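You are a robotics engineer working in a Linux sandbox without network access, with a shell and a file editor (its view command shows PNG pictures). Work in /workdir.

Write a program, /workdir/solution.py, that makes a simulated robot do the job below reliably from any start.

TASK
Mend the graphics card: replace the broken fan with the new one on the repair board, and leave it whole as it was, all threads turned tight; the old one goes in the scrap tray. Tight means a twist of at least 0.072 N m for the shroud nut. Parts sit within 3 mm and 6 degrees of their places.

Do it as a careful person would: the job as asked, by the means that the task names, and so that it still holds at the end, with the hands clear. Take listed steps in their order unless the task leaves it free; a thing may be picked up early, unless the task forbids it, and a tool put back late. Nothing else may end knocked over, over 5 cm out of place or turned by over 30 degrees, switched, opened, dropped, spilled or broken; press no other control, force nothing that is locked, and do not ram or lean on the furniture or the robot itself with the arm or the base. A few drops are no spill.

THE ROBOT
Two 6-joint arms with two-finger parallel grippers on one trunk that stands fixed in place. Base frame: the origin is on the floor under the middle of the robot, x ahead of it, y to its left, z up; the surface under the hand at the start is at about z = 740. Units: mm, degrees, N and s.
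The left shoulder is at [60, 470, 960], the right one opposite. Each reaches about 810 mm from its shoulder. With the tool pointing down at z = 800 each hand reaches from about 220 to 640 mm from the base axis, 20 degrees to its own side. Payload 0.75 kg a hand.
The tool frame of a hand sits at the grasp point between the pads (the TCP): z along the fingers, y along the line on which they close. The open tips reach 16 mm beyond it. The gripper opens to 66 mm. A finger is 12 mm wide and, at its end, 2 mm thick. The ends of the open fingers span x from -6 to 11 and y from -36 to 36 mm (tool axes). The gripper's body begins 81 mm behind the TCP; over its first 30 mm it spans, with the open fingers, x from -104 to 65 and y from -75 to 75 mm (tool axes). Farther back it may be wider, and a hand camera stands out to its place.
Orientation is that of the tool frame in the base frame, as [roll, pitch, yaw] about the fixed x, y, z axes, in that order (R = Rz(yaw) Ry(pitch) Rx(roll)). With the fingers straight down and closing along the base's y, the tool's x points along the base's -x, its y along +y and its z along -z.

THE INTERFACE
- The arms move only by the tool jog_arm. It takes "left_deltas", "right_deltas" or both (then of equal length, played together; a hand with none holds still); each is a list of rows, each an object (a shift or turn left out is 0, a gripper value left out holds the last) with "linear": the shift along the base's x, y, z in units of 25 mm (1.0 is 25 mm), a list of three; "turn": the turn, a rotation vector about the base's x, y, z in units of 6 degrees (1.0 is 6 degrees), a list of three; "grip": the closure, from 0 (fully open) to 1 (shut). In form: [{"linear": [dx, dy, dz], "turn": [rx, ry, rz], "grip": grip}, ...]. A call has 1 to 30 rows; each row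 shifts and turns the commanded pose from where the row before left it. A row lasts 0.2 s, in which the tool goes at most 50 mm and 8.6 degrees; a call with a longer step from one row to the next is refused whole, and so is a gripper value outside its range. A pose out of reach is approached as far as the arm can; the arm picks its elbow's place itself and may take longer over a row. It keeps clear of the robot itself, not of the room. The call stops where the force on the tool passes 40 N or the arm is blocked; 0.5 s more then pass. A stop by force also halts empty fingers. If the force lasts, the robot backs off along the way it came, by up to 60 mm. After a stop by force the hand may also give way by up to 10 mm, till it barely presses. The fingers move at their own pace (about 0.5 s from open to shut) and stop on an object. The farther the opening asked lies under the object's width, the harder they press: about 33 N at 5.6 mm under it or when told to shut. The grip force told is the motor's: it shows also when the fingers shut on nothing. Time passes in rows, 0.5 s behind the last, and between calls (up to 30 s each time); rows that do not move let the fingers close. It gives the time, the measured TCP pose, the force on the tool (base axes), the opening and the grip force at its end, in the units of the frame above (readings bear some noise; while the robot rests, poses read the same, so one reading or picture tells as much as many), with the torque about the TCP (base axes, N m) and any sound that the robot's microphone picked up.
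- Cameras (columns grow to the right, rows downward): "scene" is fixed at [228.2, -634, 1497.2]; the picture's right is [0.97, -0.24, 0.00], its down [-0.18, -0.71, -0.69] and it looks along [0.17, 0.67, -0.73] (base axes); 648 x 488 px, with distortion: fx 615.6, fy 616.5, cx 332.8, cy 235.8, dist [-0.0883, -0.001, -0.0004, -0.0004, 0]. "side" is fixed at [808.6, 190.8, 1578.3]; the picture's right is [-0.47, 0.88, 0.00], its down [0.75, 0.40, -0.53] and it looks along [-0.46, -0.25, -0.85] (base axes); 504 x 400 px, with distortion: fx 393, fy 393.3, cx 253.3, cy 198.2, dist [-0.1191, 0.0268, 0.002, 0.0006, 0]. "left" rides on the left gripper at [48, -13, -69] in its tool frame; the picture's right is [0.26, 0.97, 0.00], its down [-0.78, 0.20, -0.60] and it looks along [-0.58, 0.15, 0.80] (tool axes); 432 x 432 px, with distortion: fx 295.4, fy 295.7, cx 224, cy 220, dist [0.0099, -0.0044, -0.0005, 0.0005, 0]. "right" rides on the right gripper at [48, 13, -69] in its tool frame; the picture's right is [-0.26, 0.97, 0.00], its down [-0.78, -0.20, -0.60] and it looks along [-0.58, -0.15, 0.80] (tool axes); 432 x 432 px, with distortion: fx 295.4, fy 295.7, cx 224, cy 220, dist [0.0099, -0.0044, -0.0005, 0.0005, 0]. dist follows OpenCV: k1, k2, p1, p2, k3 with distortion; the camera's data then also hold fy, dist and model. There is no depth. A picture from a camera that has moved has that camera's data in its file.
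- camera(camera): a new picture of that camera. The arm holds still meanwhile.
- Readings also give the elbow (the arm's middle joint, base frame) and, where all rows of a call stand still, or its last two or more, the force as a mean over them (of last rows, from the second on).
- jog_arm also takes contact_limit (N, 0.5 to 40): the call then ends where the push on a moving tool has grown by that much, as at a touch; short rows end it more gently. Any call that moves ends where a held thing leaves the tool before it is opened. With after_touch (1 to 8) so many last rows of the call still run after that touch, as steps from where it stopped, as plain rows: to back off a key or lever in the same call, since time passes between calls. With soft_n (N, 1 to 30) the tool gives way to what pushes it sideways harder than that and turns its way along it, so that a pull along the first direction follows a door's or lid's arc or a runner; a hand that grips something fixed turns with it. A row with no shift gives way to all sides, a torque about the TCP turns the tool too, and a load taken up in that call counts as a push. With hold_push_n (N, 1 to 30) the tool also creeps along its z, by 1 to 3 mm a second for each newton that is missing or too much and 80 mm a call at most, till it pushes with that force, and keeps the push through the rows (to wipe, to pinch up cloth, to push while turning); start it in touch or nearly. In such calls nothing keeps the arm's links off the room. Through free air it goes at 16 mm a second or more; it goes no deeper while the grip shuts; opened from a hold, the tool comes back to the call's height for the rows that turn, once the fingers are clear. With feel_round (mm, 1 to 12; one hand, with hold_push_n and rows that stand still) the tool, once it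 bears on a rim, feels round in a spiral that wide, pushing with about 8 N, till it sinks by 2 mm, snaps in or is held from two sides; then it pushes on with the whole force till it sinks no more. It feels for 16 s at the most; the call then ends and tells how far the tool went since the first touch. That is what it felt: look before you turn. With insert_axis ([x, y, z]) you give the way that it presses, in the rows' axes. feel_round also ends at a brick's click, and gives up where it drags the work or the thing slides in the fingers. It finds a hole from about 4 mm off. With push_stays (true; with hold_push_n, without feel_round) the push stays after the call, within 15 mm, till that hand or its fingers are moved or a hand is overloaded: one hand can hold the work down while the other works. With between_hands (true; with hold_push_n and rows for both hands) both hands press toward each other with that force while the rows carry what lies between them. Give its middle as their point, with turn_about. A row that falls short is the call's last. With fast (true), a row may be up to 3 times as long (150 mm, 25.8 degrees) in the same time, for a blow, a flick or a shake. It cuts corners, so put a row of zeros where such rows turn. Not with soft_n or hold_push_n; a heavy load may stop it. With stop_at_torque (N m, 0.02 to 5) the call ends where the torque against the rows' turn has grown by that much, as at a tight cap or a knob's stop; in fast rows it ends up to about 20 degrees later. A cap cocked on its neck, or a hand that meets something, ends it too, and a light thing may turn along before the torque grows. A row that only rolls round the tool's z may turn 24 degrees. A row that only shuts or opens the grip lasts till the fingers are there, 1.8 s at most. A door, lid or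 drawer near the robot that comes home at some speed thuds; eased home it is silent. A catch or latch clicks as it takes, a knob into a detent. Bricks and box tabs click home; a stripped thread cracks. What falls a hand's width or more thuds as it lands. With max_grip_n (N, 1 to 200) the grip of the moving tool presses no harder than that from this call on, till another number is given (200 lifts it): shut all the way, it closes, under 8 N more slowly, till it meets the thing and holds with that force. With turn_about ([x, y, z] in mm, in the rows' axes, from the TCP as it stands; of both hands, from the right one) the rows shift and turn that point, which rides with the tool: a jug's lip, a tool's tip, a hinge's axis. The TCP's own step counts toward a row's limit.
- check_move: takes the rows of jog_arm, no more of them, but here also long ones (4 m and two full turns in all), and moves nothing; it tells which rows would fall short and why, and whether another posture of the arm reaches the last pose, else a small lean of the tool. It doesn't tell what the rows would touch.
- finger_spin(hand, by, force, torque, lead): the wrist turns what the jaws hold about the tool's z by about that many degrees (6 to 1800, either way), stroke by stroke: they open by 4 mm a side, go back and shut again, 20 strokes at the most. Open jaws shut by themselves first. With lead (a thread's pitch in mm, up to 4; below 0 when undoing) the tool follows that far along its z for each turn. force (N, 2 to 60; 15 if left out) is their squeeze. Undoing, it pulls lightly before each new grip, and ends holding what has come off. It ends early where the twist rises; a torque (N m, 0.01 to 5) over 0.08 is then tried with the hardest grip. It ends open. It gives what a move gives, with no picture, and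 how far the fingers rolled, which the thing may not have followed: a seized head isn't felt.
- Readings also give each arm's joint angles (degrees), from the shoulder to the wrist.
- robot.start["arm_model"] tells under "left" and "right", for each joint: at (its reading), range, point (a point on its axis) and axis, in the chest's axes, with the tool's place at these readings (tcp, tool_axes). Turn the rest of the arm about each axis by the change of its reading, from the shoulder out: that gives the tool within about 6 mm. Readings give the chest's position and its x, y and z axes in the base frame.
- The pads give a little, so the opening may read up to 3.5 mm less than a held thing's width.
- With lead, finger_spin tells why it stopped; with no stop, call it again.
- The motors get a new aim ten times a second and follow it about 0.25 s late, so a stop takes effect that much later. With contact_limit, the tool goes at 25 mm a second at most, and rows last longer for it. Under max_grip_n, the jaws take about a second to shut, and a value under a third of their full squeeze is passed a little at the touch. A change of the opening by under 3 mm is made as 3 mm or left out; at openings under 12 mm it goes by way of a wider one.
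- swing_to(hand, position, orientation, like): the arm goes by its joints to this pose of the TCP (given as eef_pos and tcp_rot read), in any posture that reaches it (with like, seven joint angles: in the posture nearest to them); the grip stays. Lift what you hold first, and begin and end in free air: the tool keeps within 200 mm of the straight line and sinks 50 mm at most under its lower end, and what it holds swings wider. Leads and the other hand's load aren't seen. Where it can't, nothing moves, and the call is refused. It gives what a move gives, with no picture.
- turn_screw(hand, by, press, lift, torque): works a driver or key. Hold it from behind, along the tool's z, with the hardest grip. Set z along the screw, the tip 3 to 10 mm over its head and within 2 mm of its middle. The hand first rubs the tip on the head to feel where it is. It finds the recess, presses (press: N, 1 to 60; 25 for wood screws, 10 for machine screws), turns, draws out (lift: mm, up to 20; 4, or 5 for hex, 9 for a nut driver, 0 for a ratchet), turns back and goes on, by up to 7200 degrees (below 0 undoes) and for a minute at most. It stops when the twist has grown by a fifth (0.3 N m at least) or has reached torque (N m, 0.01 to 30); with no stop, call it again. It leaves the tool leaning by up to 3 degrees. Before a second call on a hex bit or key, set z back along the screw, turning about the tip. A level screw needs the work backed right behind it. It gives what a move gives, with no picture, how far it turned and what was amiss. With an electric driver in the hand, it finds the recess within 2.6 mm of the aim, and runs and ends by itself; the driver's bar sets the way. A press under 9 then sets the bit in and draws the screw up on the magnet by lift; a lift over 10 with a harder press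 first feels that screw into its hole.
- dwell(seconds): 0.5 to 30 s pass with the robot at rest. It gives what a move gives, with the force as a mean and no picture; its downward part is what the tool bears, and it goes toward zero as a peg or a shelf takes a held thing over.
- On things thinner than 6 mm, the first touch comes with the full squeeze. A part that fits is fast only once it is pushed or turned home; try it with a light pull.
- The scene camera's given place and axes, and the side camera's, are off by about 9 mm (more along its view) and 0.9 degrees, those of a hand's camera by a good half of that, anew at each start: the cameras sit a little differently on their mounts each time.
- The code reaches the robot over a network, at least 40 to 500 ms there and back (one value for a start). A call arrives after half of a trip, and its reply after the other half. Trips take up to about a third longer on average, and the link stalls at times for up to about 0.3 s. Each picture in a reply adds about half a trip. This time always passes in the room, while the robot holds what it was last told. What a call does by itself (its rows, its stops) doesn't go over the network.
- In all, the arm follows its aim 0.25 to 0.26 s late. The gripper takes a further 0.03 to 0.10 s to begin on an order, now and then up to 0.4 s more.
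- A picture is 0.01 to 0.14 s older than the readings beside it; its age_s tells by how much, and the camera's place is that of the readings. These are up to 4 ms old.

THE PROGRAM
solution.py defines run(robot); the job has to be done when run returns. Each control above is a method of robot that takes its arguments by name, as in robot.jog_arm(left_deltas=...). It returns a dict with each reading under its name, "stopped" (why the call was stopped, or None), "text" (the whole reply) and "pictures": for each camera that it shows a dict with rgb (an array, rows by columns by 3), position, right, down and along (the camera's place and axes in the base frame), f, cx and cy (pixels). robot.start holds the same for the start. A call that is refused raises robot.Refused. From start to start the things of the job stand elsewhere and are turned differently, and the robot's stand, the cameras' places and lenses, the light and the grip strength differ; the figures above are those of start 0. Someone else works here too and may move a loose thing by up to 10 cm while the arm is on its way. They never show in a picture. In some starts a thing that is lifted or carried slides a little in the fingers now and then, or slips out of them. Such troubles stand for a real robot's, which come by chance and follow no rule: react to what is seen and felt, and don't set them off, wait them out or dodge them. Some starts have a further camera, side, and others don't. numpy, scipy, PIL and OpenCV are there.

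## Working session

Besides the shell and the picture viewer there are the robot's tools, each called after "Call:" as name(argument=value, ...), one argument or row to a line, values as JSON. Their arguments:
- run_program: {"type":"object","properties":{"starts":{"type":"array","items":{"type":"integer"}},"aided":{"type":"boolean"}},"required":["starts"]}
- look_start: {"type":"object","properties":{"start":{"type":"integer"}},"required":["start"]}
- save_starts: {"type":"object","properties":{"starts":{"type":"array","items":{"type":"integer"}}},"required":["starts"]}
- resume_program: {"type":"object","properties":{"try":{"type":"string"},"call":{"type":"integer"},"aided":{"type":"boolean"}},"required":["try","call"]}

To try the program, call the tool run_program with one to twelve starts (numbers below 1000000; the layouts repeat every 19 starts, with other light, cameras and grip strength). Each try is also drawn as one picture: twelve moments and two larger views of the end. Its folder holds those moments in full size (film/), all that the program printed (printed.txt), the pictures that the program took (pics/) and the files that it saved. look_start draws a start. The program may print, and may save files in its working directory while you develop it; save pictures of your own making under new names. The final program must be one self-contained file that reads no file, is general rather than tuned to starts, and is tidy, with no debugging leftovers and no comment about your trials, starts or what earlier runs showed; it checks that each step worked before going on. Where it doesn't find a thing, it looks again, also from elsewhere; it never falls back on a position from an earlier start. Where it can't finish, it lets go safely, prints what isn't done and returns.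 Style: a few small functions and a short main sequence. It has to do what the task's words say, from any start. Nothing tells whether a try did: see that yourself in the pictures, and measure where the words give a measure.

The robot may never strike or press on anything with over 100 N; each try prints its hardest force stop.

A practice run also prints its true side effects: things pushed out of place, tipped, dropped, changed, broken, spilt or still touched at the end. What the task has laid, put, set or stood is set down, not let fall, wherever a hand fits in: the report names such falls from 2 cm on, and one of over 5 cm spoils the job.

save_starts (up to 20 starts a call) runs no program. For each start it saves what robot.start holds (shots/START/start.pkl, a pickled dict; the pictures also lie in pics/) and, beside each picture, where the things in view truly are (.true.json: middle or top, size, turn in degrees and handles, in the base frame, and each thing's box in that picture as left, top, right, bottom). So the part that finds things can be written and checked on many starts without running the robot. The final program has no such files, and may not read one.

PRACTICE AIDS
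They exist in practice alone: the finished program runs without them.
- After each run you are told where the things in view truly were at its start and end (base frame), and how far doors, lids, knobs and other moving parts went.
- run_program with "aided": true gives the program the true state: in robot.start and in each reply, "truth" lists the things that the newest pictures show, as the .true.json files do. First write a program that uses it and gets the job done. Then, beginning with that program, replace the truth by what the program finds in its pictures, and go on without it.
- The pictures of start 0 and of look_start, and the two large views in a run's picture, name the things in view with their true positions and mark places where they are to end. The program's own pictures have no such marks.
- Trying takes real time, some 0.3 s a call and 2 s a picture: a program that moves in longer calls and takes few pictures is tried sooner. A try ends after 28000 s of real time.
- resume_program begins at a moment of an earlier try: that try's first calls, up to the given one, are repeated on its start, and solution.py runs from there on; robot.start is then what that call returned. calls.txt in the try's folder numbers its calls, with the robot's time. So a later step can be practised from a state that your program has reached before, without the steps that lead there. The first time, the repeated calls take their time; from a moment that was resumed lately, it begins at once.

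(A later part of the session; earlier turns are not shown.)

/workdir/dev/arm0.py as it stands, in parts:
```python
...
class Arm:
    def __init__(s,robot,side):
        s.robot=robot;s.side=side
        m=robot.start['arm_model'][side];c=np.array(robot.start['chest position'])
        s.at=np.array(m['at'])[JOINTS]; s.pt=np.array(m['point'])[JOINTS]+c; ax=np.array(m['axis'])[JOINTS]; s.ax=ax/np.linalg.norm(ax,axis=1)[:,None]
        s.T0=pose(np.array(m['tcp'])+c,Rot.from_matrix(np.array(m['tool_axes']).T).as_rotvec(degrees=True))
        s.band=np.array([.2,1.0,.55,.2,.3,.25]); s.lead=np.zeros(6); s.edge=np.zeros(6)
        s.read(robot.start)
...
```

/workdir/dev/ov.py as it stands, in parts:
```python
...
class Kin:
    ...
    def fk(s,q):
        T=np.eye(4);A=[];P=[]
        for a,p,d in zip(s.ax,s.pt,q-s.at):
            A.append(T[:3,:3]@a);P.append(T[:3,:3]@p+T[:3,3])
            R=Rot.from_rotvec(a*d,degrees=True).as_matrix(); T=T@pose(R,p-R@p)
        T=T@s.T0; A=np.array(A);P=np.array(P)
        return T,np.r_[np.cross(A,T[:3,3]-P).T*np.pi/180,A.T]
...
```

View /workdir/a.png

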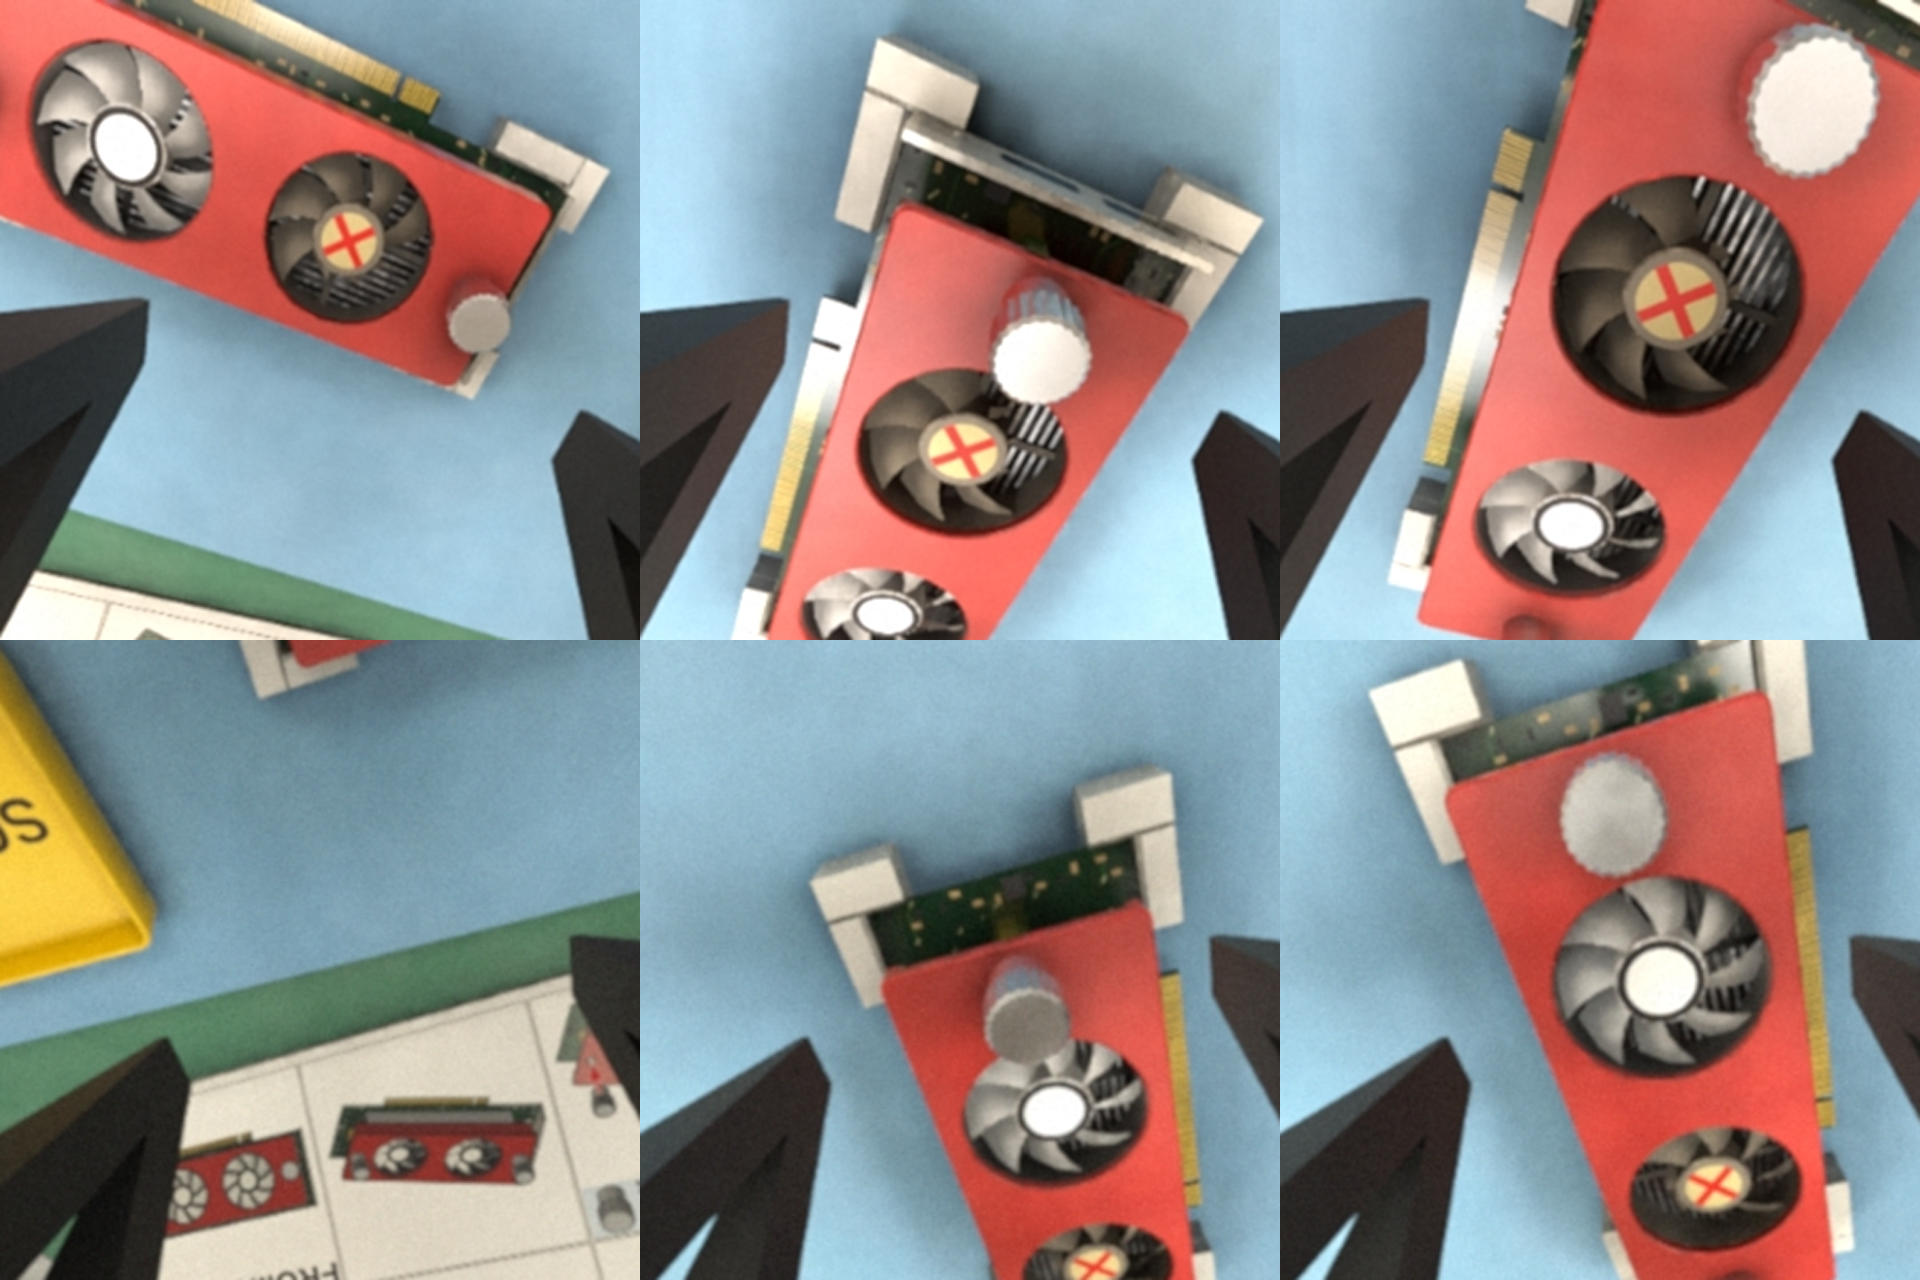

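```bash
cd /workdir; cat > dev/vis0.py <<'EOF'
import sys; sys.path.insert(0,'/workdir/dev')
import numpy as np, cv2, pickle
from scipy.spatial.transform import Rotation as Rot
from scipy.ndimage import map_coordinates, gaussian_filter1d
from numpy.linalg import inv, norm
np.set_printoptions(precision=2,suppress=True,linewidth=180)
def pose(p=(0,0,0),turn=(0,0,0)):
    T=np.eye(4);T[:3,:3]=Rot.from_rotvec(np.array(turn,float),degrees=True).as_matrix();T[:3,3]=p;return T
def gap(G,T): return np.r_[G[:3,3]-T[:3,3],Rot.from_matrix(G[:3,:3]@T[:3,:3].T).as_rotvec(degrees=True)]
def vec(T): return gap(T,np.eye(4))
def campose(p):
    return pose(p['position'],Rot.from_matrix(np.c_[p['right'],p['down'],p['along']]).as_rotvec(degrees=True))
def tf(T,X): return np.asarray(X,float)@T[:3,:3].T+T[:3,3]
def proj(p,X):
    k1,k2,p1,p2,k3=p['dist']; z=np.maximum(X[:,2],1); x=X[:,0]/z;y=X[:,1]/z;r=np.minimum(x*x+y*y,2);g=1+k1*r+k2*r*r+k3*r**3
    return np.c_[p['f']*(x*g+2*p1*x*y+p2*(r+2*x*x))+p['cx'],p['fy']*(y*g+p1*(r+2*y*y)+2*p2*x*y)+p['cy']]
def line(a,b,out,step=3):
    a,b=np.array(a,float),np.array(b,float);n=max(2,int(norm(b-a)/step));t=(np.arange(n)[:,None]+.5)/n
    return np.c_[a+(b-a)*t,np.tile((b-a)/norm(b-a),(n,1)),np.tile(out,(n,1))]
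def ring(c,r,sign=1,n=40):
    a=np.arange(n)*2*np.pi/n;u=np.c_[np.cos(a),np.sin(a),0*a]
    return np.c_[np.array(c)+r*u,np.c_[-u[:,1],u[:,0],0*a],sign*u]
def normals(p,T,M):
    uv=proj(p,tf(T,M[:,:3]));t=proj(p,tf(T,M[:,:3]+.2*M[:,3:6]))-uv;o=proj(p,tf(T,M[:,:3]+.2*M[:,6:9]))-uv
    n=np.c_[t[:,1],-t[:,0]]/(norm(t,axis=1)[:,None]+1e-9);n*=np.sign((n*o).sum(1))[:,None];return uv,n
def edges(F,uv,n,reach):
    s=np.arange(-reach-2,reach+2.01,.5);t=np.c_[-n[:,1],n[:,0]];pr=0
    for k in (-1,0,1):
        q=uv[:,None]+s[None,:,None]*n[:,None]+k*t[:,None]
        pr=pr+map_coordinates(F,[q[...,1],q[...,0]],order=1,mode='nearest')/3
    g=-gaussian_filter1d(pr,1.4,axis=1,order=1)*2
    w=g*np.exp(-.5*(s/(reach))**2); w[:,:4]=w[:,-4:]=-1e9
    w[:,1:-1][(g[:,1:-1]<g[:,:-2])|(g[:,1:-1]<g[:,2:])]=-1e9
    i=np.clip(w.argmax(1),1,len(s)-2);r=np.arange(len(i));a,b,c=g[r,i-1],g[r,i],g[r,i+1]
    return s[i]+.5*np.clip(.5*(a-c)/np.minimum(a-2*b+c,-1e-9),-1,1),np.where(w[r,i]>0,b,0)
def inside(p,uv,m=4):
    h,w=p['rgb'].shape[:2];return (uv[:,0]>m)&(uv[:,1]>m)&(uv[:,0]<w-1-m)&(uv[:,1]<h-1-m)
def coarse(p,F,T,M,reach):
    uv,n=normals(p,T,M);G=cv2.GaussianBlur(F,(0,0),2);gx,gy=[cv2.Sobel(G,-1,*d)/8 for d in((1,0),(0,1))];best=(-1e9,)
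    h,w=F.shape;d=np.arange(-reach,reach+1,2);D=np.stack(np.meshgrid(d,d),-1).reshape(-1,2)
    q=np.round(uv[None]+D[:,None]).astype(int);ok=(q[...,0]>=0)&(q[...,1]>=0)&(q[...,0]<w)&(q[...,1]<h);x=np.clip(q[...,0],0,w-1);y=np.clip(q[...,1],0,h-1)
    s=(np.clip(-(gx[y,x]*n[:,0]+gy[y,x]*n[:,1]),0,12)*ok).sum(1);b=D[s.argmax()]
    return pose(turn=np.degrees([-b[1]/p['f'],b[0]/p['f'],0]))@T
def fit(p,F,T,model,sigma,reaches=(12,8,5,3,2,2),floor=4):
    T0=T;d=np.zeros(6)
    for reach in reaches:
        T=T0@pose(d[:3],d[3:]);M=model(inv(T)[:3,3]);uv,n=normals(p,T,M);ok=inside(p,uv);M,uv,n=M[ok],uv[ok],n[ok]
        off,st=edges(F,uv,n,reach);g=st>floor
        J=np.stack([((proj(p,tf(T0@pose((d+e)[:3],(d+e)[3:]),M[:,:3]))-uv)*n).sum(1)/.01 for e in np.eye(6)*.01],1)
        x=np.zeros(6)
        for c in (reach,reach/2,reach/3,reach/4,reach/4):
            w=g/(1+((off-J@x)/c)**2)**2/max(1,reach/2)**2
            P=np.diag(1/np.array(sigma,float)**2);H=J.T@(J*w[:,None])+P;x=np.linalg.solve(H,J.T@(w*off)-P@d)
        d+=x
    res=off-J@x
    return T0@pose(d[:3],d[3:]),dict(M=M,uv=uv+n*off[:,None],n=n,res=res,g=g,ok=g&(abs(res)<1),H=H,st=st)
def draw(p,T,M,info=None,s=2):
    im=cv2.resize(p['rgb'],None,fx=s,fy=s,interpolation=cv2.INTER_CUBIC)
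    for u in proj(p,tf(T,M[:,:3])): cv2.circle(im,tuple(np.round((u+.5)*s-.5).astype(int).tolist()),1,(0,255,0),-1)
    if info is not None:
        for u in info['uv'][info['g']&~info['ok']]: cv2.circle(im,tuple(np.round((u+.5)*s-.5).astype(int).tolist()),1,(255,0,255),-1)
    return im
def sheet(ims,cols,out='/workdir/a.png',size=None):
    if size: ims=[cv2.resize(i,(size,size*i.shape[0]//i.shape[1]),interpolation=cv2.INTER_AREA) for i in ims]
    while len(ims)%cols: ims=ims+[0*ims[0]]
    cv2.imwrite(out,np.vstack([np.hstack(ims[i:i+cols]) for i in range(0,len(ims),cols)])[...,::-1])
def red(p): a=p['rgb'].astype(np.float32); return a[...,0]-a[...,1]
def shroud(eye,r=23,hx=29,hy=78,clean=True):
    M=np.vstack([line((s*hx,-74,0),(s*hx,74,0),(s,0,0)) for s in(-1,1)]+[line((-25,s*hy,0),(25,s*hy,0),(0,s,0)) for s in(-1,1)]+[ring((0,s*31,0),r,-1) for s in(-1,1)])
    v=eye-M[:,:3];front=(v*M[:,6:9]).sum(1)>0.05*norm(v,axis=1)
    return M[~front] if clean else M
EOF
cat > dev/t1.py <<'EOF'
from vis0 import *
log=pickle.load(open('runs/004_start11/log.pkl','rb'))
sh=[(a,p) for n,a,p in log if n=='shot' and a['tag']!='grip']
W=pose((293,-28,789));ims=[];out=[]
for a,p in sh:
    T=inv(campose(p))@W;F=red(p)
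    T=coarse(p,F,T,shroud(inv(T)[:3,3],clean=False),70)
    T,i=fit(p,F,T,lambda e:shroud(e,clean=False),[20]*3+[5]*3,(16,12,8,6,4,3))
    T,i=fit(p,F,T,shroud,[20]*3+[5]*3,(3,2,2))
    print(a['side'],a['tag'],len(i['ok']),i['ok'].sum(),np.std(i['res'][i['ok']]).round(2),gap(W@inv(T),campose(p)),np.sqrt(np.diag(inv(i['H']))))
    ims.append(draw(p,T,i['M'],i));out.append((a,p,T,i))
pickle.dump(out,open('dev/fit004.pkl','wb'))
sheet([ims[k] for k in (0,3,7,8,9,13,17,23)],4,size=480)
EOF
python3 dev/t1.py
```

```text
left roll 112 100 0.16 [ -4.56 -11.2   -0.24  -2.11  -0.62   7.  ] [0.12 0.14 0.33 0.31 0.55 0.15]
left roll 116 97 0.2 [-10.57  -9.64  -2.25  -2.17  -0.82   7.01] [0.15 0.14 0.41 0.48 0.62 0.22]
left roll 163 160 0.24 [-12.33  -5.64  -3.04  -2.09  -0.31   7.05] [0.08 0.11 0.4  0.31 0.76 0.1 ]
left roll 116 98 0.21 [-10.53  -9.75  -2.21  -2.29  -0.78   6.96] [0.16 0.14 0.38 0.47 0.58 0.22]
left roll 110 98 0.17 [ -5.17 -11.05  -0.46  -2.26  -0.84   6.98] [0.13 0.14 0.37 0.32 0.62 0.15]
left roll 105 99 0.24 [ -2.03 -11.31  -1.18  -1.37  -1.53   7.02] [0.16 0.17 0.87 0.65 1.23 0.2 ]
left roll 98 93 0.25 [ 2.62 -5.45  0.74 -1.58 -0.65  6.99] [0.15 0.17 0.64 0.58 1.32 0.18]
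left pose 62 55 0.29 [ 3.03 -4.89  0.58 -1.1  -0.57  7.11] [0.32 0.46 0.87 1.11 1.49 0.3 ]
left pose 63 57 0.17 [ 2.96 -4.83  0.44 -0.99 -0.54  7.1 ] [0.25 0.35 0.59 0.71 1.1  0.24]
left pose 95 90 0.14 [ 2.27 -3.37  0.39 -1.75 -2.    6.71] [0.11 0.18 0.34 0.27 0.62 0.14]
left pose 98 83 0.16 [ -4.83 -11.63  -0.57  -2.13  -0.77   7.05] [0.14 0.12 0.37 0.36 0.46 0.19]
left pose 77 60 0.23 [ -4.33 -12.18  -0.69  -1.87  -0.89   7.22] [0.16 0.13 0.31 0.52 0.4  0.29]
left pose 17 5 0.66 [ 4.65 -0.14  1.61 -4.52  3.48 -3.97] [ 7.55  3.73 18.96  4.97  4.99  4.65]
left pose 150 143 0.25 [-12.46  -5.46  -2.64  -1.79  -0.43   7.18] [0.08 0.28 0.27 0.15 0.48 0.08]
left pose 155 148 0.24 [-12.73  -5.35  -2.61  -1.99  -0.51   7.07] [0.06 0.1  0.19 0.16 0.42 0.08]
right roll 98 93 0.19 [  0.33 -10.37   9.11   0.01   1.84   0.09] [0.15 0.16 0.64 0.8  0.82 0.27]
right roll 94 89 0.22 [-0.87 -6.    8.13 -0.43  2.09  0.11] [0.24 0.18 1.05 0.95 1.34 0.29]
right roll 83 78 0.18 [-0.17  0.34  6.04 -1.47  2.14  0.15] [0.2  0.17 0.83 0.74 1.43 0.23]
right roll 101 96 0.24 [-0.35 -6.76  8.89 -0.25  2.14  0.21] [0.2  0.15 0.97 0.91 1.34 0.26]
right roll 99 94 0.18 [  0.18 -10.3    9.4    0.05   1.84   0.08] [0.15 0.16 0.65 0.78 0.83 0.27]
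right roll 116 98 0.22 [  1.13 -11.98   7.53   0.35   1.25   0.13] [0.2  0.15 0.64 1.06 0.88 0.37]
right roll 150 147 0.21 [  7.83 -11.31   7.77   0.3    2.3    0.1 ] [0.09 0.23 0.45 0.31 0.95 0.1 ]
right pose 51 45 0.24 [ 3.84 -0.85  5.78 -1.18  3.17 -0.42] [0.46 0.52 1.33 1.6  1.85 0.42]
right pose 52 46 0.24 [ 3.06 -1.96  6.23 -0.84  2.76 -0.47] [0.37 0.47 0.89 1.12 1.44 0.34]
right pose 83 78 0.22 [ 1.66 -0.6   5.84 -0.91  2.75 -0.09] [0.14 0.16 0.36 0.28 0.54 0.17]
right pose 91 73 0.21 [ 1.85 -9.73  9.69 -0.18  2.11 -0.18] [0.15 0.14 0.5  0.58 0.54 0.23]
right pose 60 42 0.29 [ 1.34 -9.57  9.42 -0.1   1.94 -0.56] [0.41 0.13 1.38 1.46 0.81 0.64]
right pose 10 7 0.25 [ 3.78  0.08  1.37 -0.79  2.91  0.7 ] [ 6.49  3.48 18.85  4.8   5.    2.73]
right pose 151 146 0.27 [ 8.21 -9.99  8.48 -0.15  2.22 -0.42] [0.08 0.31 0.25 0.17 0.59 0.09]
right pose 148 145 0.25 [  8.82 -10.23   8.47  -0.18   2.31  -0.29] [0.08 0.16 0.2  0.17 0.59 0.08]
```

View /workdir/a.png

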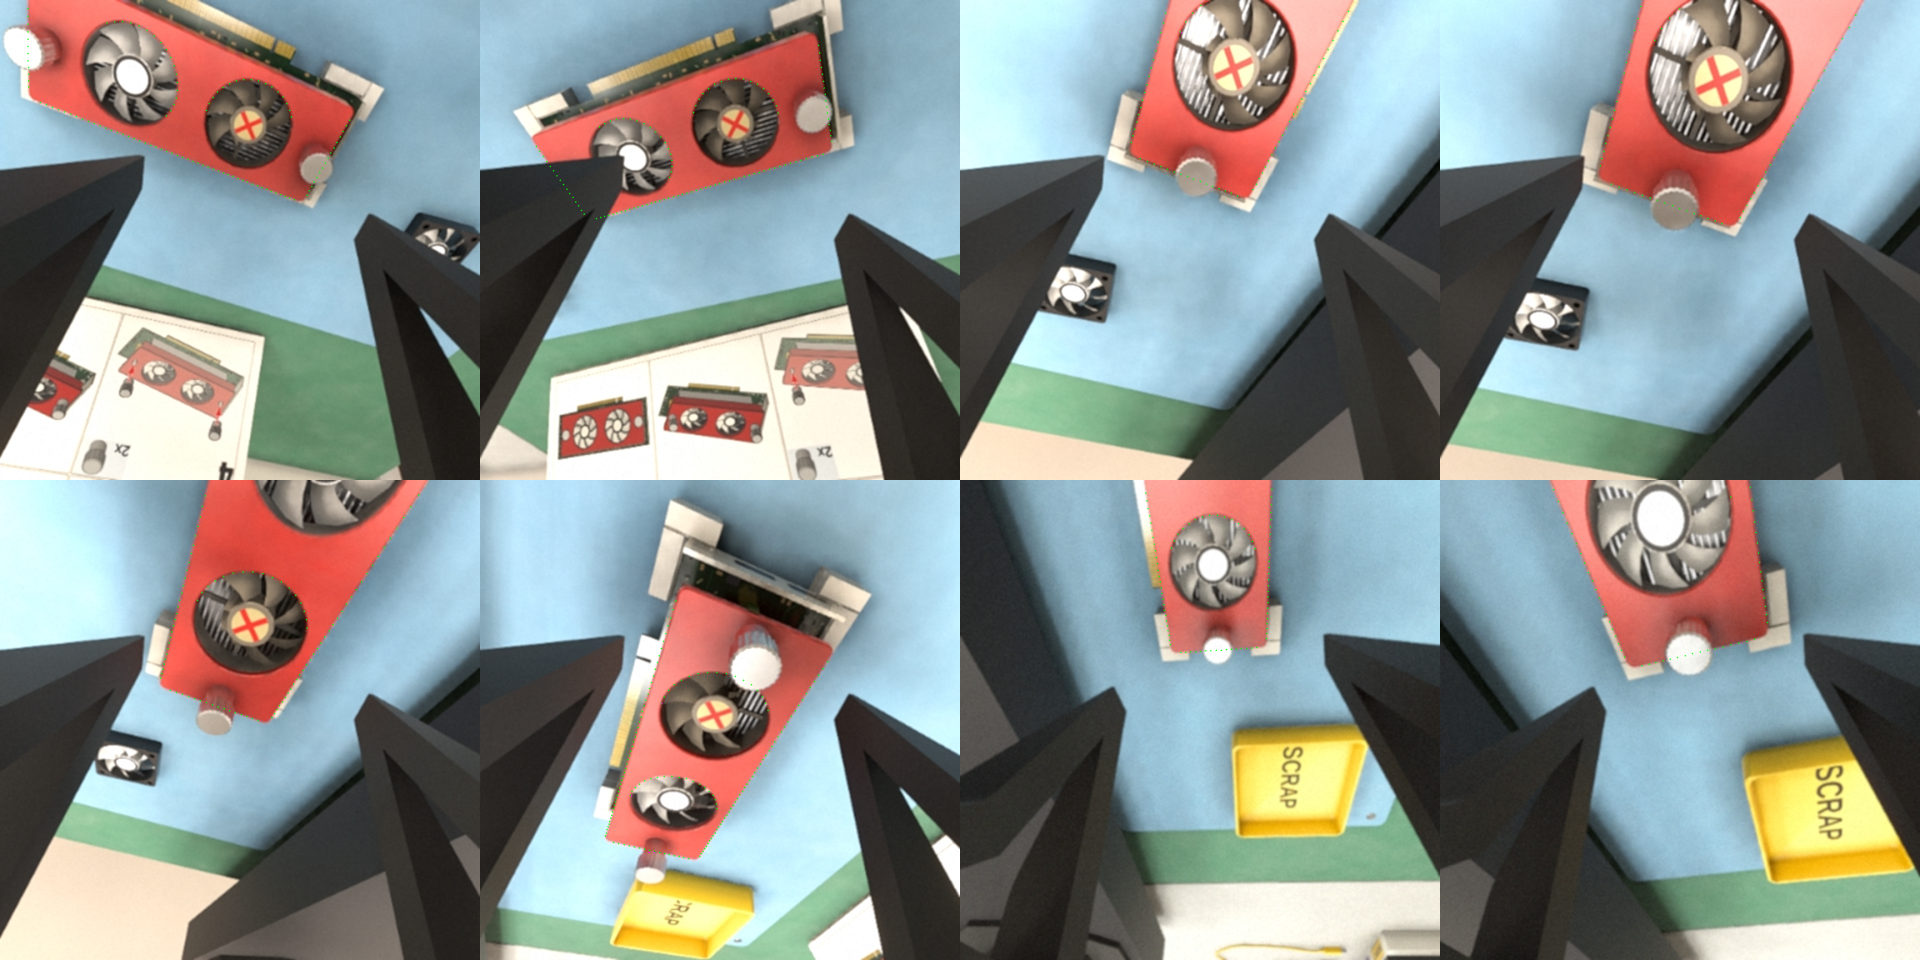

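```bash
cd /workdir; cat > dev/t2.py <<'EOF'
from vis0 import *
from ov import Kin
from scipy.optimize import least_squares
st=pickle.load(open('shots/11/start.pkl','rb'))
out=pickle.load(open('dev/fit004.pkl','rb'))
out=[o for o in out if o[3]['ok'].sum()>40]
W=pose((293,-28,789))
# shape
def shape(M,x):
    P=M[:,:3].copy();lx=(abs(M[:,6])==1)&(abs(P[:,0])==29);ly=(abs(M[:,7])==1)&(abs(P[:,1])==78);rg=~(lx|ly)
    P[lx]+=x[0]*M[lx,6:9];P[ly]+=x[1]*M[ly,6:9];P[rg]+=x[2]*M[rg,6:9];P[rg,1]+=x[3]*np.sign(P[rg,1]);return P
def res1(x):
    r=[]
    for k,(a,p,T,i) in enumerate(out):
        d=x[4+6*k:10+6*k];ok=i['ok'];r.append(((proj(p,tf(T@pose(d[:3],d[3:]),shape(i['M'],x)[ok]))-i['uv'][ok])*i['n'][ok]).sum(1))
    return np.r_[np.concatenate(r),x[3]*100]
s=least_squares(res1,np.zeros(4+6*len(out)));print(s.x[:4],np.std(s.fun))
mounts={}
for h in ('left','right'):
    K=Kin(st,h);O=[o for o in out if o[0]['side']==h]
    X0=inv(O[0][0]['T'])@campose(O[0][1])
    def cam(x,a):
        Tt=K.fk(a['q']+x[:6])[0]; return Tt@pose(x[6:9],x[9:12])@X0
    def res(x):
        r=[]
        for a,p,T,i in O:
            ok=i['ok'];r.append(((proj(p,tf(inv(cam(x,a))@W@pose(x[12:15]),shape(i['M'],s.x)[ok]))-i['uv'][ok])*i['n'][ok]).sum(1))
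        return np.r_[np.concatenate(r),x[:6]/2,x[6:9]/2,x[9:12]/.5,x[12:15]*3]
    q=least_squares(res,np.zeros(15));print(h,q.x,np.std(q.fun))
    for a,p,T,i in O:
        X=pose(q.x[6:9],q.x[9:12])@X0
        print('   ',gap(W@inv(T)@inv(X),cam(q.x,a)@inv(X)),a['lead'])
    mounts[h]=X
    print(vec(X0))
pickle.dump(mounts,open('dev/mount004.pkl','wb'))
EOF
python3 dev/t2.py
```

```text
[0.06 0.12 0.16 0.  ] 0.19351774822983447
left [ 0.55 -0.41  0.42  0.36 -1.79  7.05  0.73 -1.44  2.35  0.31  0.03 -0.44  0.98 -0.59 -0.29] 0.3962859491029696
    [-1.73  0.48  0.44 -0.03 -0.21 -0.03] [ 0.04 -0.05  0.18  0.05 -0.05 -0.25]
    [-2.07  1.09  0.48 -0.2  -0.59 -0.05] [-0.2  -0.05 -0.18  0.05  0.05 -0.25]
    [-1.16  1.22 -0.5  -0.37 -0.22 -0.06] [ 0.2  -0.05  0.18 -0.05 -0.05 -0.25]
    [-2.37  0.78 -0.08 -0.18 -0.61 -0.02] [ 0.2  -0.05  0.18 -0.05 -0.05  0.25]
    [-1.98  0.72  0.45 -0.11 -0.39 -0.03] [-0.2  -0.05  0.18  0.05 -0.05  0.25]
    [-2.49 -0.79 -0.82  0.77 -0.88  0.07] [-0.2  -0.05  0.18  0.05 -0.05  0.25]
    [-0.85 -0.18  0.12  0.32  0.11  0.03] [-0.2  -0.05  0.18  0.05 -0.05  0.25]
    [-0.58 -0.31  0.16  0.65  0.18  0.05] [-0.1   0.05 -0.15  0.05  0.08  0.13]
    [-0.84 -0.38  0.44  0.77  0.24 -0.01] [-0.05 -0.86  0.05  0.05 -0.05 -0.05]
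    [-0.92  0.74 -0.19  0.13  0.24  0.11] [-0.05 -0.14  0.36  0.02 -0.22 -0.05]
    [-1.39  0.62 -0.02  0.03 -0.52 -0.02] [-0.12  0.14  0.24 -0.15 -0.07 -0.05]
    [-1.57  0.22  0.26  0.27 -0.4   0.09] [ 0.05  0.14 -0.06 -0.05  0.09  0.05]
    [-1.42  0.59 -0.3  -0.01 -0.34  0.09] [-0.06 -0.14  0.38  0.29 -0.3  -0.05]
    [-1.14  0.82 -0.21 -0.16 -0.37  0.03] [ 0.06 -0.14  0.44 -0.05 -0.26  0.05]
[ 47.52 -12.82 -69.41 -31.17 -23.97  72.44]
right [-1.54 -0.04 -0.11  2.31  1.69 -2.13  3.17 -3.62 -7.07  0.02 -0.04 -0.13 -0.99 -0.33 -0.1 ] 0.4589736890898821
    [-0.48  0.23 -0.68  0.19 -0.79  0.13] [-0.06  0.73 -0.39  0.14  0.2  -0.05]
    [-0.07  0.66 -0.4  -0.16 -0.47  0.15] [-0.09 -0.73  0.39  0.2  -0.2   0.05]
    [-0.13  2.7  -0.42 -1.12 -0.56  0.21] [-0.09 -0.73  0.39  0.2  -0.2   0.05]
    [ 0.19  0.55 -0.31 -0.13 -0.43  0.15] [-0.09  0.73  0.39  0.2   0.2  -0.05]
    [-0.2  -0.09 -0.35  0.13 -0.76  0.03] [ 0.09 -0.73  0.39 -0.2  -0.2  -0.05]
    [-1.48  0.01 -1.19  0.34 -1.38  0.14] [ 0.09 -0.73  0.39 -0.2  -0.2  -0.05]
    [ 0.18 -0.15 -0.63  0.3  -0.4   0.08] [ 0.09 -0.73  0.39 -0.2  -0.2  -0.05]
    [ 1.77  1.51 -0.14 -0.87  0.63 -0.  ] [-0.07 -0.59  0.08  0.05 -0.05  0.04]
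    [ 1.    0.49 -0.09 -0.55  0.34  0.02] [ 0.05 -0.78 -0.03 -0.13 -0.06  0.04]
    [ 0.88  0.7  -0.03 -0.45 -0.4   0.28] [ 0.03  0.67  0.12  0.05  0.05 -0.05]
    [ 0.21  0.05  0.14  0.06 -0.32  0.07] [ 0.13  0.67 -0.12 -0.08  0.05  0.05]
    [ 0.59  0.28 -0.08  0.1  -0.41 -0.1 ] [-0.13 -0.59 -0.05 -0.05 -0.05 -0.05]
    [ 1.05 -0.29  0.21 -0.03 -0.31  0.07] [-0.12  0.54  0.36 -0.16 -0.2   0.19]
    [ 0.66  0.42  0.01  0.03 -0.25  0.01] [ 0.12  0.54 -0.36 -0.16  0.2   0.19]
[ 48.73  13.96 -69.1  -25.77 -33.36 100.76]
```

```bash
cd /workdir; cat > dev/t3.py <<'EOF'
from vis0 import *
from scipy.optimize import least_squares
log=pickle.load(open('runs/004_start11/log.pkl','rb'))
mounts=pickle.load(open('dev/mount004.pkl','rb'))
def dark(p): return -np.sqrt(p['rgb'].max(2).astype(np.float32))*12
ims=[]
for h in ('left','right'):
    sh=[(a,p) for n,a,p in log if n=='shot' and a['tag']=='grip' and a['side']==h]
    X=mounts[h];planes={}
    for a,p in sh:
        m=(cv2.GaussianBlur(p['rgb'],(0,0),1).max(2)<105).astype(np.uint8)
        m=cv2.morphologyEx(m,cv2.MORPH_OPEN,np.ones((3,3),np.uint8))
        cs,_=cv2.findContours(m,cv2.RETR_EXTERNAL,cv2.CHAIN_APPROX_NONE)
        im=cv2.resize(p['rgb'],None,fx=2,fy=2)
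        for c in cs:
            if cv2.contourArea(c)>5000:
                ap=cv2.approxPolyDP(c,1.5,True)[:,0]
                if a['width']>40: print(h,a['width'],ap.tolist())
    for w in (66,46):
        print(w,proj(p,tf(inv(X),[[x,s*w/2,16] for s in(-1,1) for x in(6,-6)])).round(1).tolist())
EOF
python3 dev/t3.py
```

```text
left 55.9 [[318, 190], [306, 215], [337, 390], [303, 415], [305, 431], [318, 429], [316, 416], [320, 422], [326, 420], [331, 431], [431, 431], [431, 253], [323, 191]]
left 55.9 [[0, 23], [0, 41], [89, 76], [106, 85], [104, 90], [105, 104], [98, 148], [96, 150], [88, 150], [73, 155], [0, 164], [0, 431], [19, 431], [82, 298], [87, 295], [87, 290], [142, 174], [145, 146], [130, 143], [132, 121], [140, 106], [129, 100], [129, 111], [126, 115], [123, 132], [124, 144], [115, 149], [112, 147], [121, 90], [127, 80], [96, 67], [91, 71], [89, 68], [90, 59], [81, 57], [82, 61], [80, 63], [77, 62], [75, 59], [79, 55], [69, 48], [67, 37], [61, 34], [59, 45], [55, 46], [41, 40], [39, 35], [34, 37]]
left 46.0 [[236, 192], [229, 214], [244, 205], [263, 204], [271, 207], [274, 215], [280, 214], [283, 217], [282, 223], [279, 226], [271, 226], [270, 231], [284, 232], [291, 219], [295, 222], [325, 431], [417, 431], [409, 399], [400, 376], [353, 286], [355, 285], [398, 336], [403, 343], [403, 347], [423, 371], [431, 371], [431, 261], [307, 187], [303, 188], [293, 206]]
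left 46.0 [[0, 23], [0, 40], [22, 47], [106, 84], [98, 157], [95, 160], [0, 177], [0, 431], [47, 431], [103, 302], [108, 298], [115, 274], [158, 175], [161, 150], [129, 153], [126, 150], [131, 119], [138, 108], [138, 104], [131, 101], [122, 153], [111, 157], [109, 153], [121, 88], [127, 80], [97, 67], [94, 67], [94, 70], [91, 71], [87, 59], [82, 58], [81, 62], [77, 62], [75, 60], [76, 54], [68, 49], [66, 37], [63, 35], [60, 37], [60, 43], [54, 46], [41, 40], [38, 36], [31, 36]]
left 66.1 [[332, 194], [320, 214], [320, 220], [352, 373], [352, 380], [330, 396], [336, 419], [342, 418], [344, 420], [341, 427], [345, 431], [358, 431], [357, 418], [361, 431], [431, 431], [431, 362], [427, 359], [423, 351], [424, 345], [421, 344], [418, 336], [411, 337], [408, 334], [378, 279], [382, 279], [426, 325], [425, 331], [431, 339], [431, 247], [341, 197]]
left 66.1 [[0, 23], [2, 29], [0, 40], [90, 76], [104, 83], [107, 87], [105, 89], [106, 102], [98, 143], [40, 149], [38, 147], [44, 143], [43, 140], [36, 142], [30, 139], [28, 131], [26, 131], [26, 138], [24, 140], [21, 136], [15, 134], [16, 130], [8, 127], [7, 123], [0, 117], [0, 139], [21, 148], [20, 151], [15, 153], [0, 154], [0, 405], [37, 340], [61, 292], [65, 290], [84, 248], [126, 169], [130, 157], [129, 136], [131, 124], [140, 108], [138, 104], [130, 101], [125, 138], [116, 142], [113, 139], [122, 89], [127, 80], [95, 68], [92, 72], [89, 59], [82, 58], [82, 62], [78, 63], [76, 61], [78, 55], [69, 49], [65, 35], [62, 35], [60, 45], [55, 46], [43, 41], [39, 36], [31, 36]]
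66 [[127.4, 149.8], [124.6, 183.9], [329.0, 199.7], [313.2, 227.2]]
46 [[160.9, 158.1], [155.8, 191.0], [301.1, 192.8], [286.9, 221.1]]
right 55.9 [[152, 184], [147, 184], [132, 192], [102, 213], [0, 273], [0, 353], [57, 333], [103, 276], [105, 277], [67, 354], [47, 422], [43, 424], [0, 396], [0, 431], [127, 431], [130, 422], [159, 213], [159, 202]]
right 55.9 [[412, 54], [407, 59], [405, 67], [395, 72], [390, 78], [353, 89], [353, 96], [357, 95], [359, 98], [354, 99], [353, 105], [345, 109], [348, 127], [348, 144], [346, 146], [314, 143], [312, 147], [315, 171], [372, 284], [383, 312], [389, 317], [410, 359], [413, 370], [407, 371], [407, 373], [414, 374], [418, 378], [427, 395], [426, 401], [431, 403], [431, 158], [379, 150], [376, 139], [378, 120], [377, 94], [392, 88], [431, 79], [431, 62], [417, 65], [416, 54]]
right 46.0 [[164, 180], [145, 189], [113, 212], [0, 282], [0, 431], [147, 431], [172, 210], [172, 200]]
right 46.0 [[411, 54], [407, 58], [405, 66], [394, 72], [390, 78], [353, 89], [353, 105], [345, 109], [348, 130], [348, 151], [346, 153], [297, 147], [300, 174], [353, 289], [362, 316], [368, 321], [387, 364], [385, 369], [353, 366], [353, 368], [386, 370], [389, 372], [407, 407], [406, 414], [412, 418], [419, 431], [431, 431], [431, 168], [399, 163], [386, 158], [380, 159], [377, 156], [378, 93], [431, 79], [431, 62], [418, 65], [416, 63], [417, 54]]
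right 65.7 [[139, 187], [134, 187], [119, 195], [83, 219], [71, 224], [0, 266], [0, 348], [35, 336], [92, 272], [94, 273], [56, 345], [45, 372], [28, 427], [23, 429], [0, 416], [0, 431], [110, 431], [131, 313], [139, 255], [144, 244], [143, 231], [147, 206]]
right 65.7 [[407, 58], [404, 68], [394, 72], [390, 78], [353, 89], [353, 105], [345, 109], [348, 136], [346, 139], [328, 140], [329, 167], [392, 281], [403, 304], [403, 308], [409, 312], [431, 351], [431, 149], [391, 143], [381, 144], [377, 141], [378, 93], [431, 79], [431, 62], [418, 65], [416, 63], [417, 53]]
66 [[140.3, 190.5], [153.3, 216.5], [326.4, 146.5], [328.2, 177.9]]
46 [[166.2, 184.4], [177.8, 211.1], [295.7, 153.8], [299.5, 184.3]]
```

```bash
cd /workdir; cat > dev/t3.py <<'EOF'
from vis0 import *
mounts=pickle.load(open('dev/mount004.pkl','rb'))
def ray(X,u): return X[:3,:3]@np.array([(u[0]-224)/295.4,(u[1]-220)/295.7,1])
def hit(X,u,y): r=ray(X,u);return X[:3,3]+r*(y-X[1,3])/r[1]
X=mounts['left']
print([hit(X,u,33) for u in [(332,194),(320,217),(361,431)]]);print([hit(X,u,23) for u in [(303,188),(293,210),(325,431)]])
print([hit(X,u,-33) for u in [(130,140),(127,168),(0,405)]]);print([hit(X,u,-23) for u in [(161,150),(158,175),(47,431)]])
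def plane(X,a,b,sh):
    n=np.cross(ray(X,a),ray(X,b));n/=norm(n);return n,n@(X[:3,3]-[0,sh,0])
def isect(ps):
    for z in (16,-20):
        A=np.array([n[:2] for n,d in ps]);b=np.array([d-n[2]*z for n,d in ps]);print(z,np.linalg.lstsq(A,b)[0])
isect([plane(X,(335,194),(431,247),33),plane(X,(307,187),(431,261),23)])
isect([plane(X,(98,143),(0,154),-33),plane(X,(161,150),(0,177),-23)])
EOF
python3 dev/t3.py
```

```text
[array([ 8.26, 33.  , 16.06]), array([-0.89, 33.  , 15.36]), array([-14.93,  33.  , -43.26])]
[array([ 7.7 , 23.  , 16.31]), array([-0.8 , 23.  , 15.61]), array([-12.66,  23.  , -44.87])]
[array([  8.33, -33.  ,  18.1 ]), array([ -0.83, -33.  ,  17.29]), array([ -5.06, -33.  , -49.1 ])]
[array([ 10.17, -23.  ,  12.75]), array([  0.57, -23.  ,  15.11]), array([  6.71, -23.  , -55.04])]
16 [8.57 0.83]
-20 [18.03 10.68]
16 [12.25  7.34]
-20 [ 16.1  -16.85]
```

```bash
cd /workdir; cat > dev/t4.py <<'EOF'
from vis0 import *
from ov import Kin
from scipy.optimize import least_squares
log=pickle.load(open('runs/004_start11/log.pkl','rb'))
mounts=pickle.load(open('dev/mount004.pkl','rb'))
def dark(p): return -np.sqrt(p['rgb'].max(2).astype(np.float32))*12
# per finger: outer near edge (x16,y16,x-20,y-20), inner far edge (x16,x-40), tip z
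def finger(f,s,w):
    y=s*w/2
    a=np.array([f[0],y+s*f[1],16]);b=np.array([f[2],y+s*f[3],-20])
    c=np.array([f[4],y,16]);d=np.array([f[5],y,-40])
    L=lambda a,b,t0,t1,o,n: np.c_[a+(b-a)*np.linspace(t0,t1,n)[:,None],np.tile((b-a)/norm(b-a),(n,1)),np.tile(o,(n,1))]
    return np.vstack([L(a,b,.06,1,(1,s,1),24),L(c,d,.05,1.,(-1,-s,0),28),L(np.array([f[0],y,f[6]]),np.array([f[4],y,f[7]]),.2,.8,(0,0,1),6)])
def model(f,w): return np.vstack([finger(f[:8],1,w),finger(f[8:],-1,w)])
f=np.array([8.3,1,18,10.5,-.9,-14,16,16]*2)
sh=[(a,p) for n,a,p in log if n=='shot' and a['tag']=='grip' and a['width']>30]
ims=[];obs=[]
X=dict(mounts)
st=pickle.load(open('shots/11/start.pkl','rb'))
out=[o for o in pickle.load(open('dev/fit004.pkl','rb')) if o[3]['ok'].sum()>40]
W=pose((293,-28,789));K={h:Kin(st,h) for h in X}
X0={h:[inv(o[0]['T'])@campose(o[1]) for o in out if o[0]['side']==h][0] for h in X}
x=np.r_[f,np.zeros(27)]
for h,k in (('left',16),('right',28)):
    x[k:k+6]=vec(mounts[h]@inv(X0[h]))
x[22:28]=[0.55,-0.41,0.42,0.36,-1.79,7.05];x[34:40]=[-1.54,-0.04,-0.11,2.31,1.69,-2.13]
def mnt(x,h): k=16 if h=='left' else 28; return pose(x[k:k+3],x[k+3:k+6])@X0[h]
for reach in (25,15,8,4,2,2):
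    obs=[]
    for a,p in sh:
        T=inv(mnt(x,a['side']));M=model(x[:16],a['width']);uv,n=normals(p,T,M);off,s=edges(dark(p),uv,n,reach);ok=inside(p,uv)&(s>8);obs.append((a,p,uv+n*off[:,None],n,ok))
    def res(x):
        r=[((proj(p,tf(inv(mnt(x,a['side'])),model(x[:16],a['width'])[:,:3]))-u)*n).sum(1)[ok] for a,p,u,n,ok in obs]
        for a,p,T,i in out:
            h=a['side'];k=22 if h=='left' else 34;ok=i['ok']
            C=K[h].fk(a['q']+x[k:k+6])[0]@mnt(x,h)
            r.append(.3*((proj(p,tf(inv(C)@W@pose(x[40:43]),i['M'][ok,:3]))-i['uv'][ok])*i['n'][ok]).sum(1))
        return np.r_[np.concatenate(r),(x[6]+x[7]+x[14]+x[15]-64)*10,x[40:43],x[22:28]/5,x[34:40]/5,x[19:22]/2,x[31:34]/2,(x[:8]-x[8:16])*.3]
    q=least_squares(res,x,loss='cauchy',f_scale=reach/4,max_nfev=15);x=q.x;print(reach,np.median(abs(q.fun)),x[:8],x[8:16])
print(x[16:22],x[22:28]);print(x[28:34],x[34:40],x[40:])
pickle.dump((x,{h:mnt(x,h) for h in X}),open('dev/fing.pkl','wb'))
sheet([draw(p,inv(mnt(x,a['side'])),model(x[:16],a['width']),s=2) for a,p,*_ in [obs[k] for k in (3,1,7,5)]],2,size=700)
EOF
python3 dev/t4.py
```

```text
25 0.3288181101026971 [ 14.11 -10.09  25.04  -2.66   3.08  -2.76  17.47  14.51] [  3.29   6.05   9.01  21.73  -5.54 -16.06  14.78  17.24]
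15 0.27551070762803387 [ 17.85 -32.51  26.67 -10.01   3.54  -2.31  17.62  14.19] [ -1.1   11.92   3.26  29.77  -7.15 -18.97  15.04  17.14]
8 0.21923551024354826 [ 11.96  14.19  31.3  -41.04   4.21  -2.08  16.84  14.41] [ -2.9   14.31   1.31  32.29  -7.91 -20.93  15.76  16.99]
4 0.1509547012014696 [ 3.65 43.16 18.61 24.14  2.12 -5.64 16.32 15.84] [  3.78   8.38  10.43  24.01  -3.8  -13.55  15.89  15.94]
2 0.11107945325502591 [ 7.6  17.13 17.69 19.65  0.24 -8.59 17.32 15.87] [  6.67   5.01  14.25  19.61  -1.65 -10.16  15.42  15.4 ]
2 0.10903735717484649 [ 5.42 23.7  17.   20.39  0.11 -8.95 16.47 16.33] [  6.66   5.21  14.07  20.08  -1.72 -10.27  15.59  15.61]
[ 1.24 -1.14  2.22  0.51 -0.27 -2.21] [ 0.8  -0.46  0.5   0.29 -1.66  5.52]
[ 2.89 -3.95 -6.68 -0.16  0.11 -0.52] [-1.48 -0.13 -0.01  2.23  1.64 -1.66] [-1.2  -0.52 -0.01]
```

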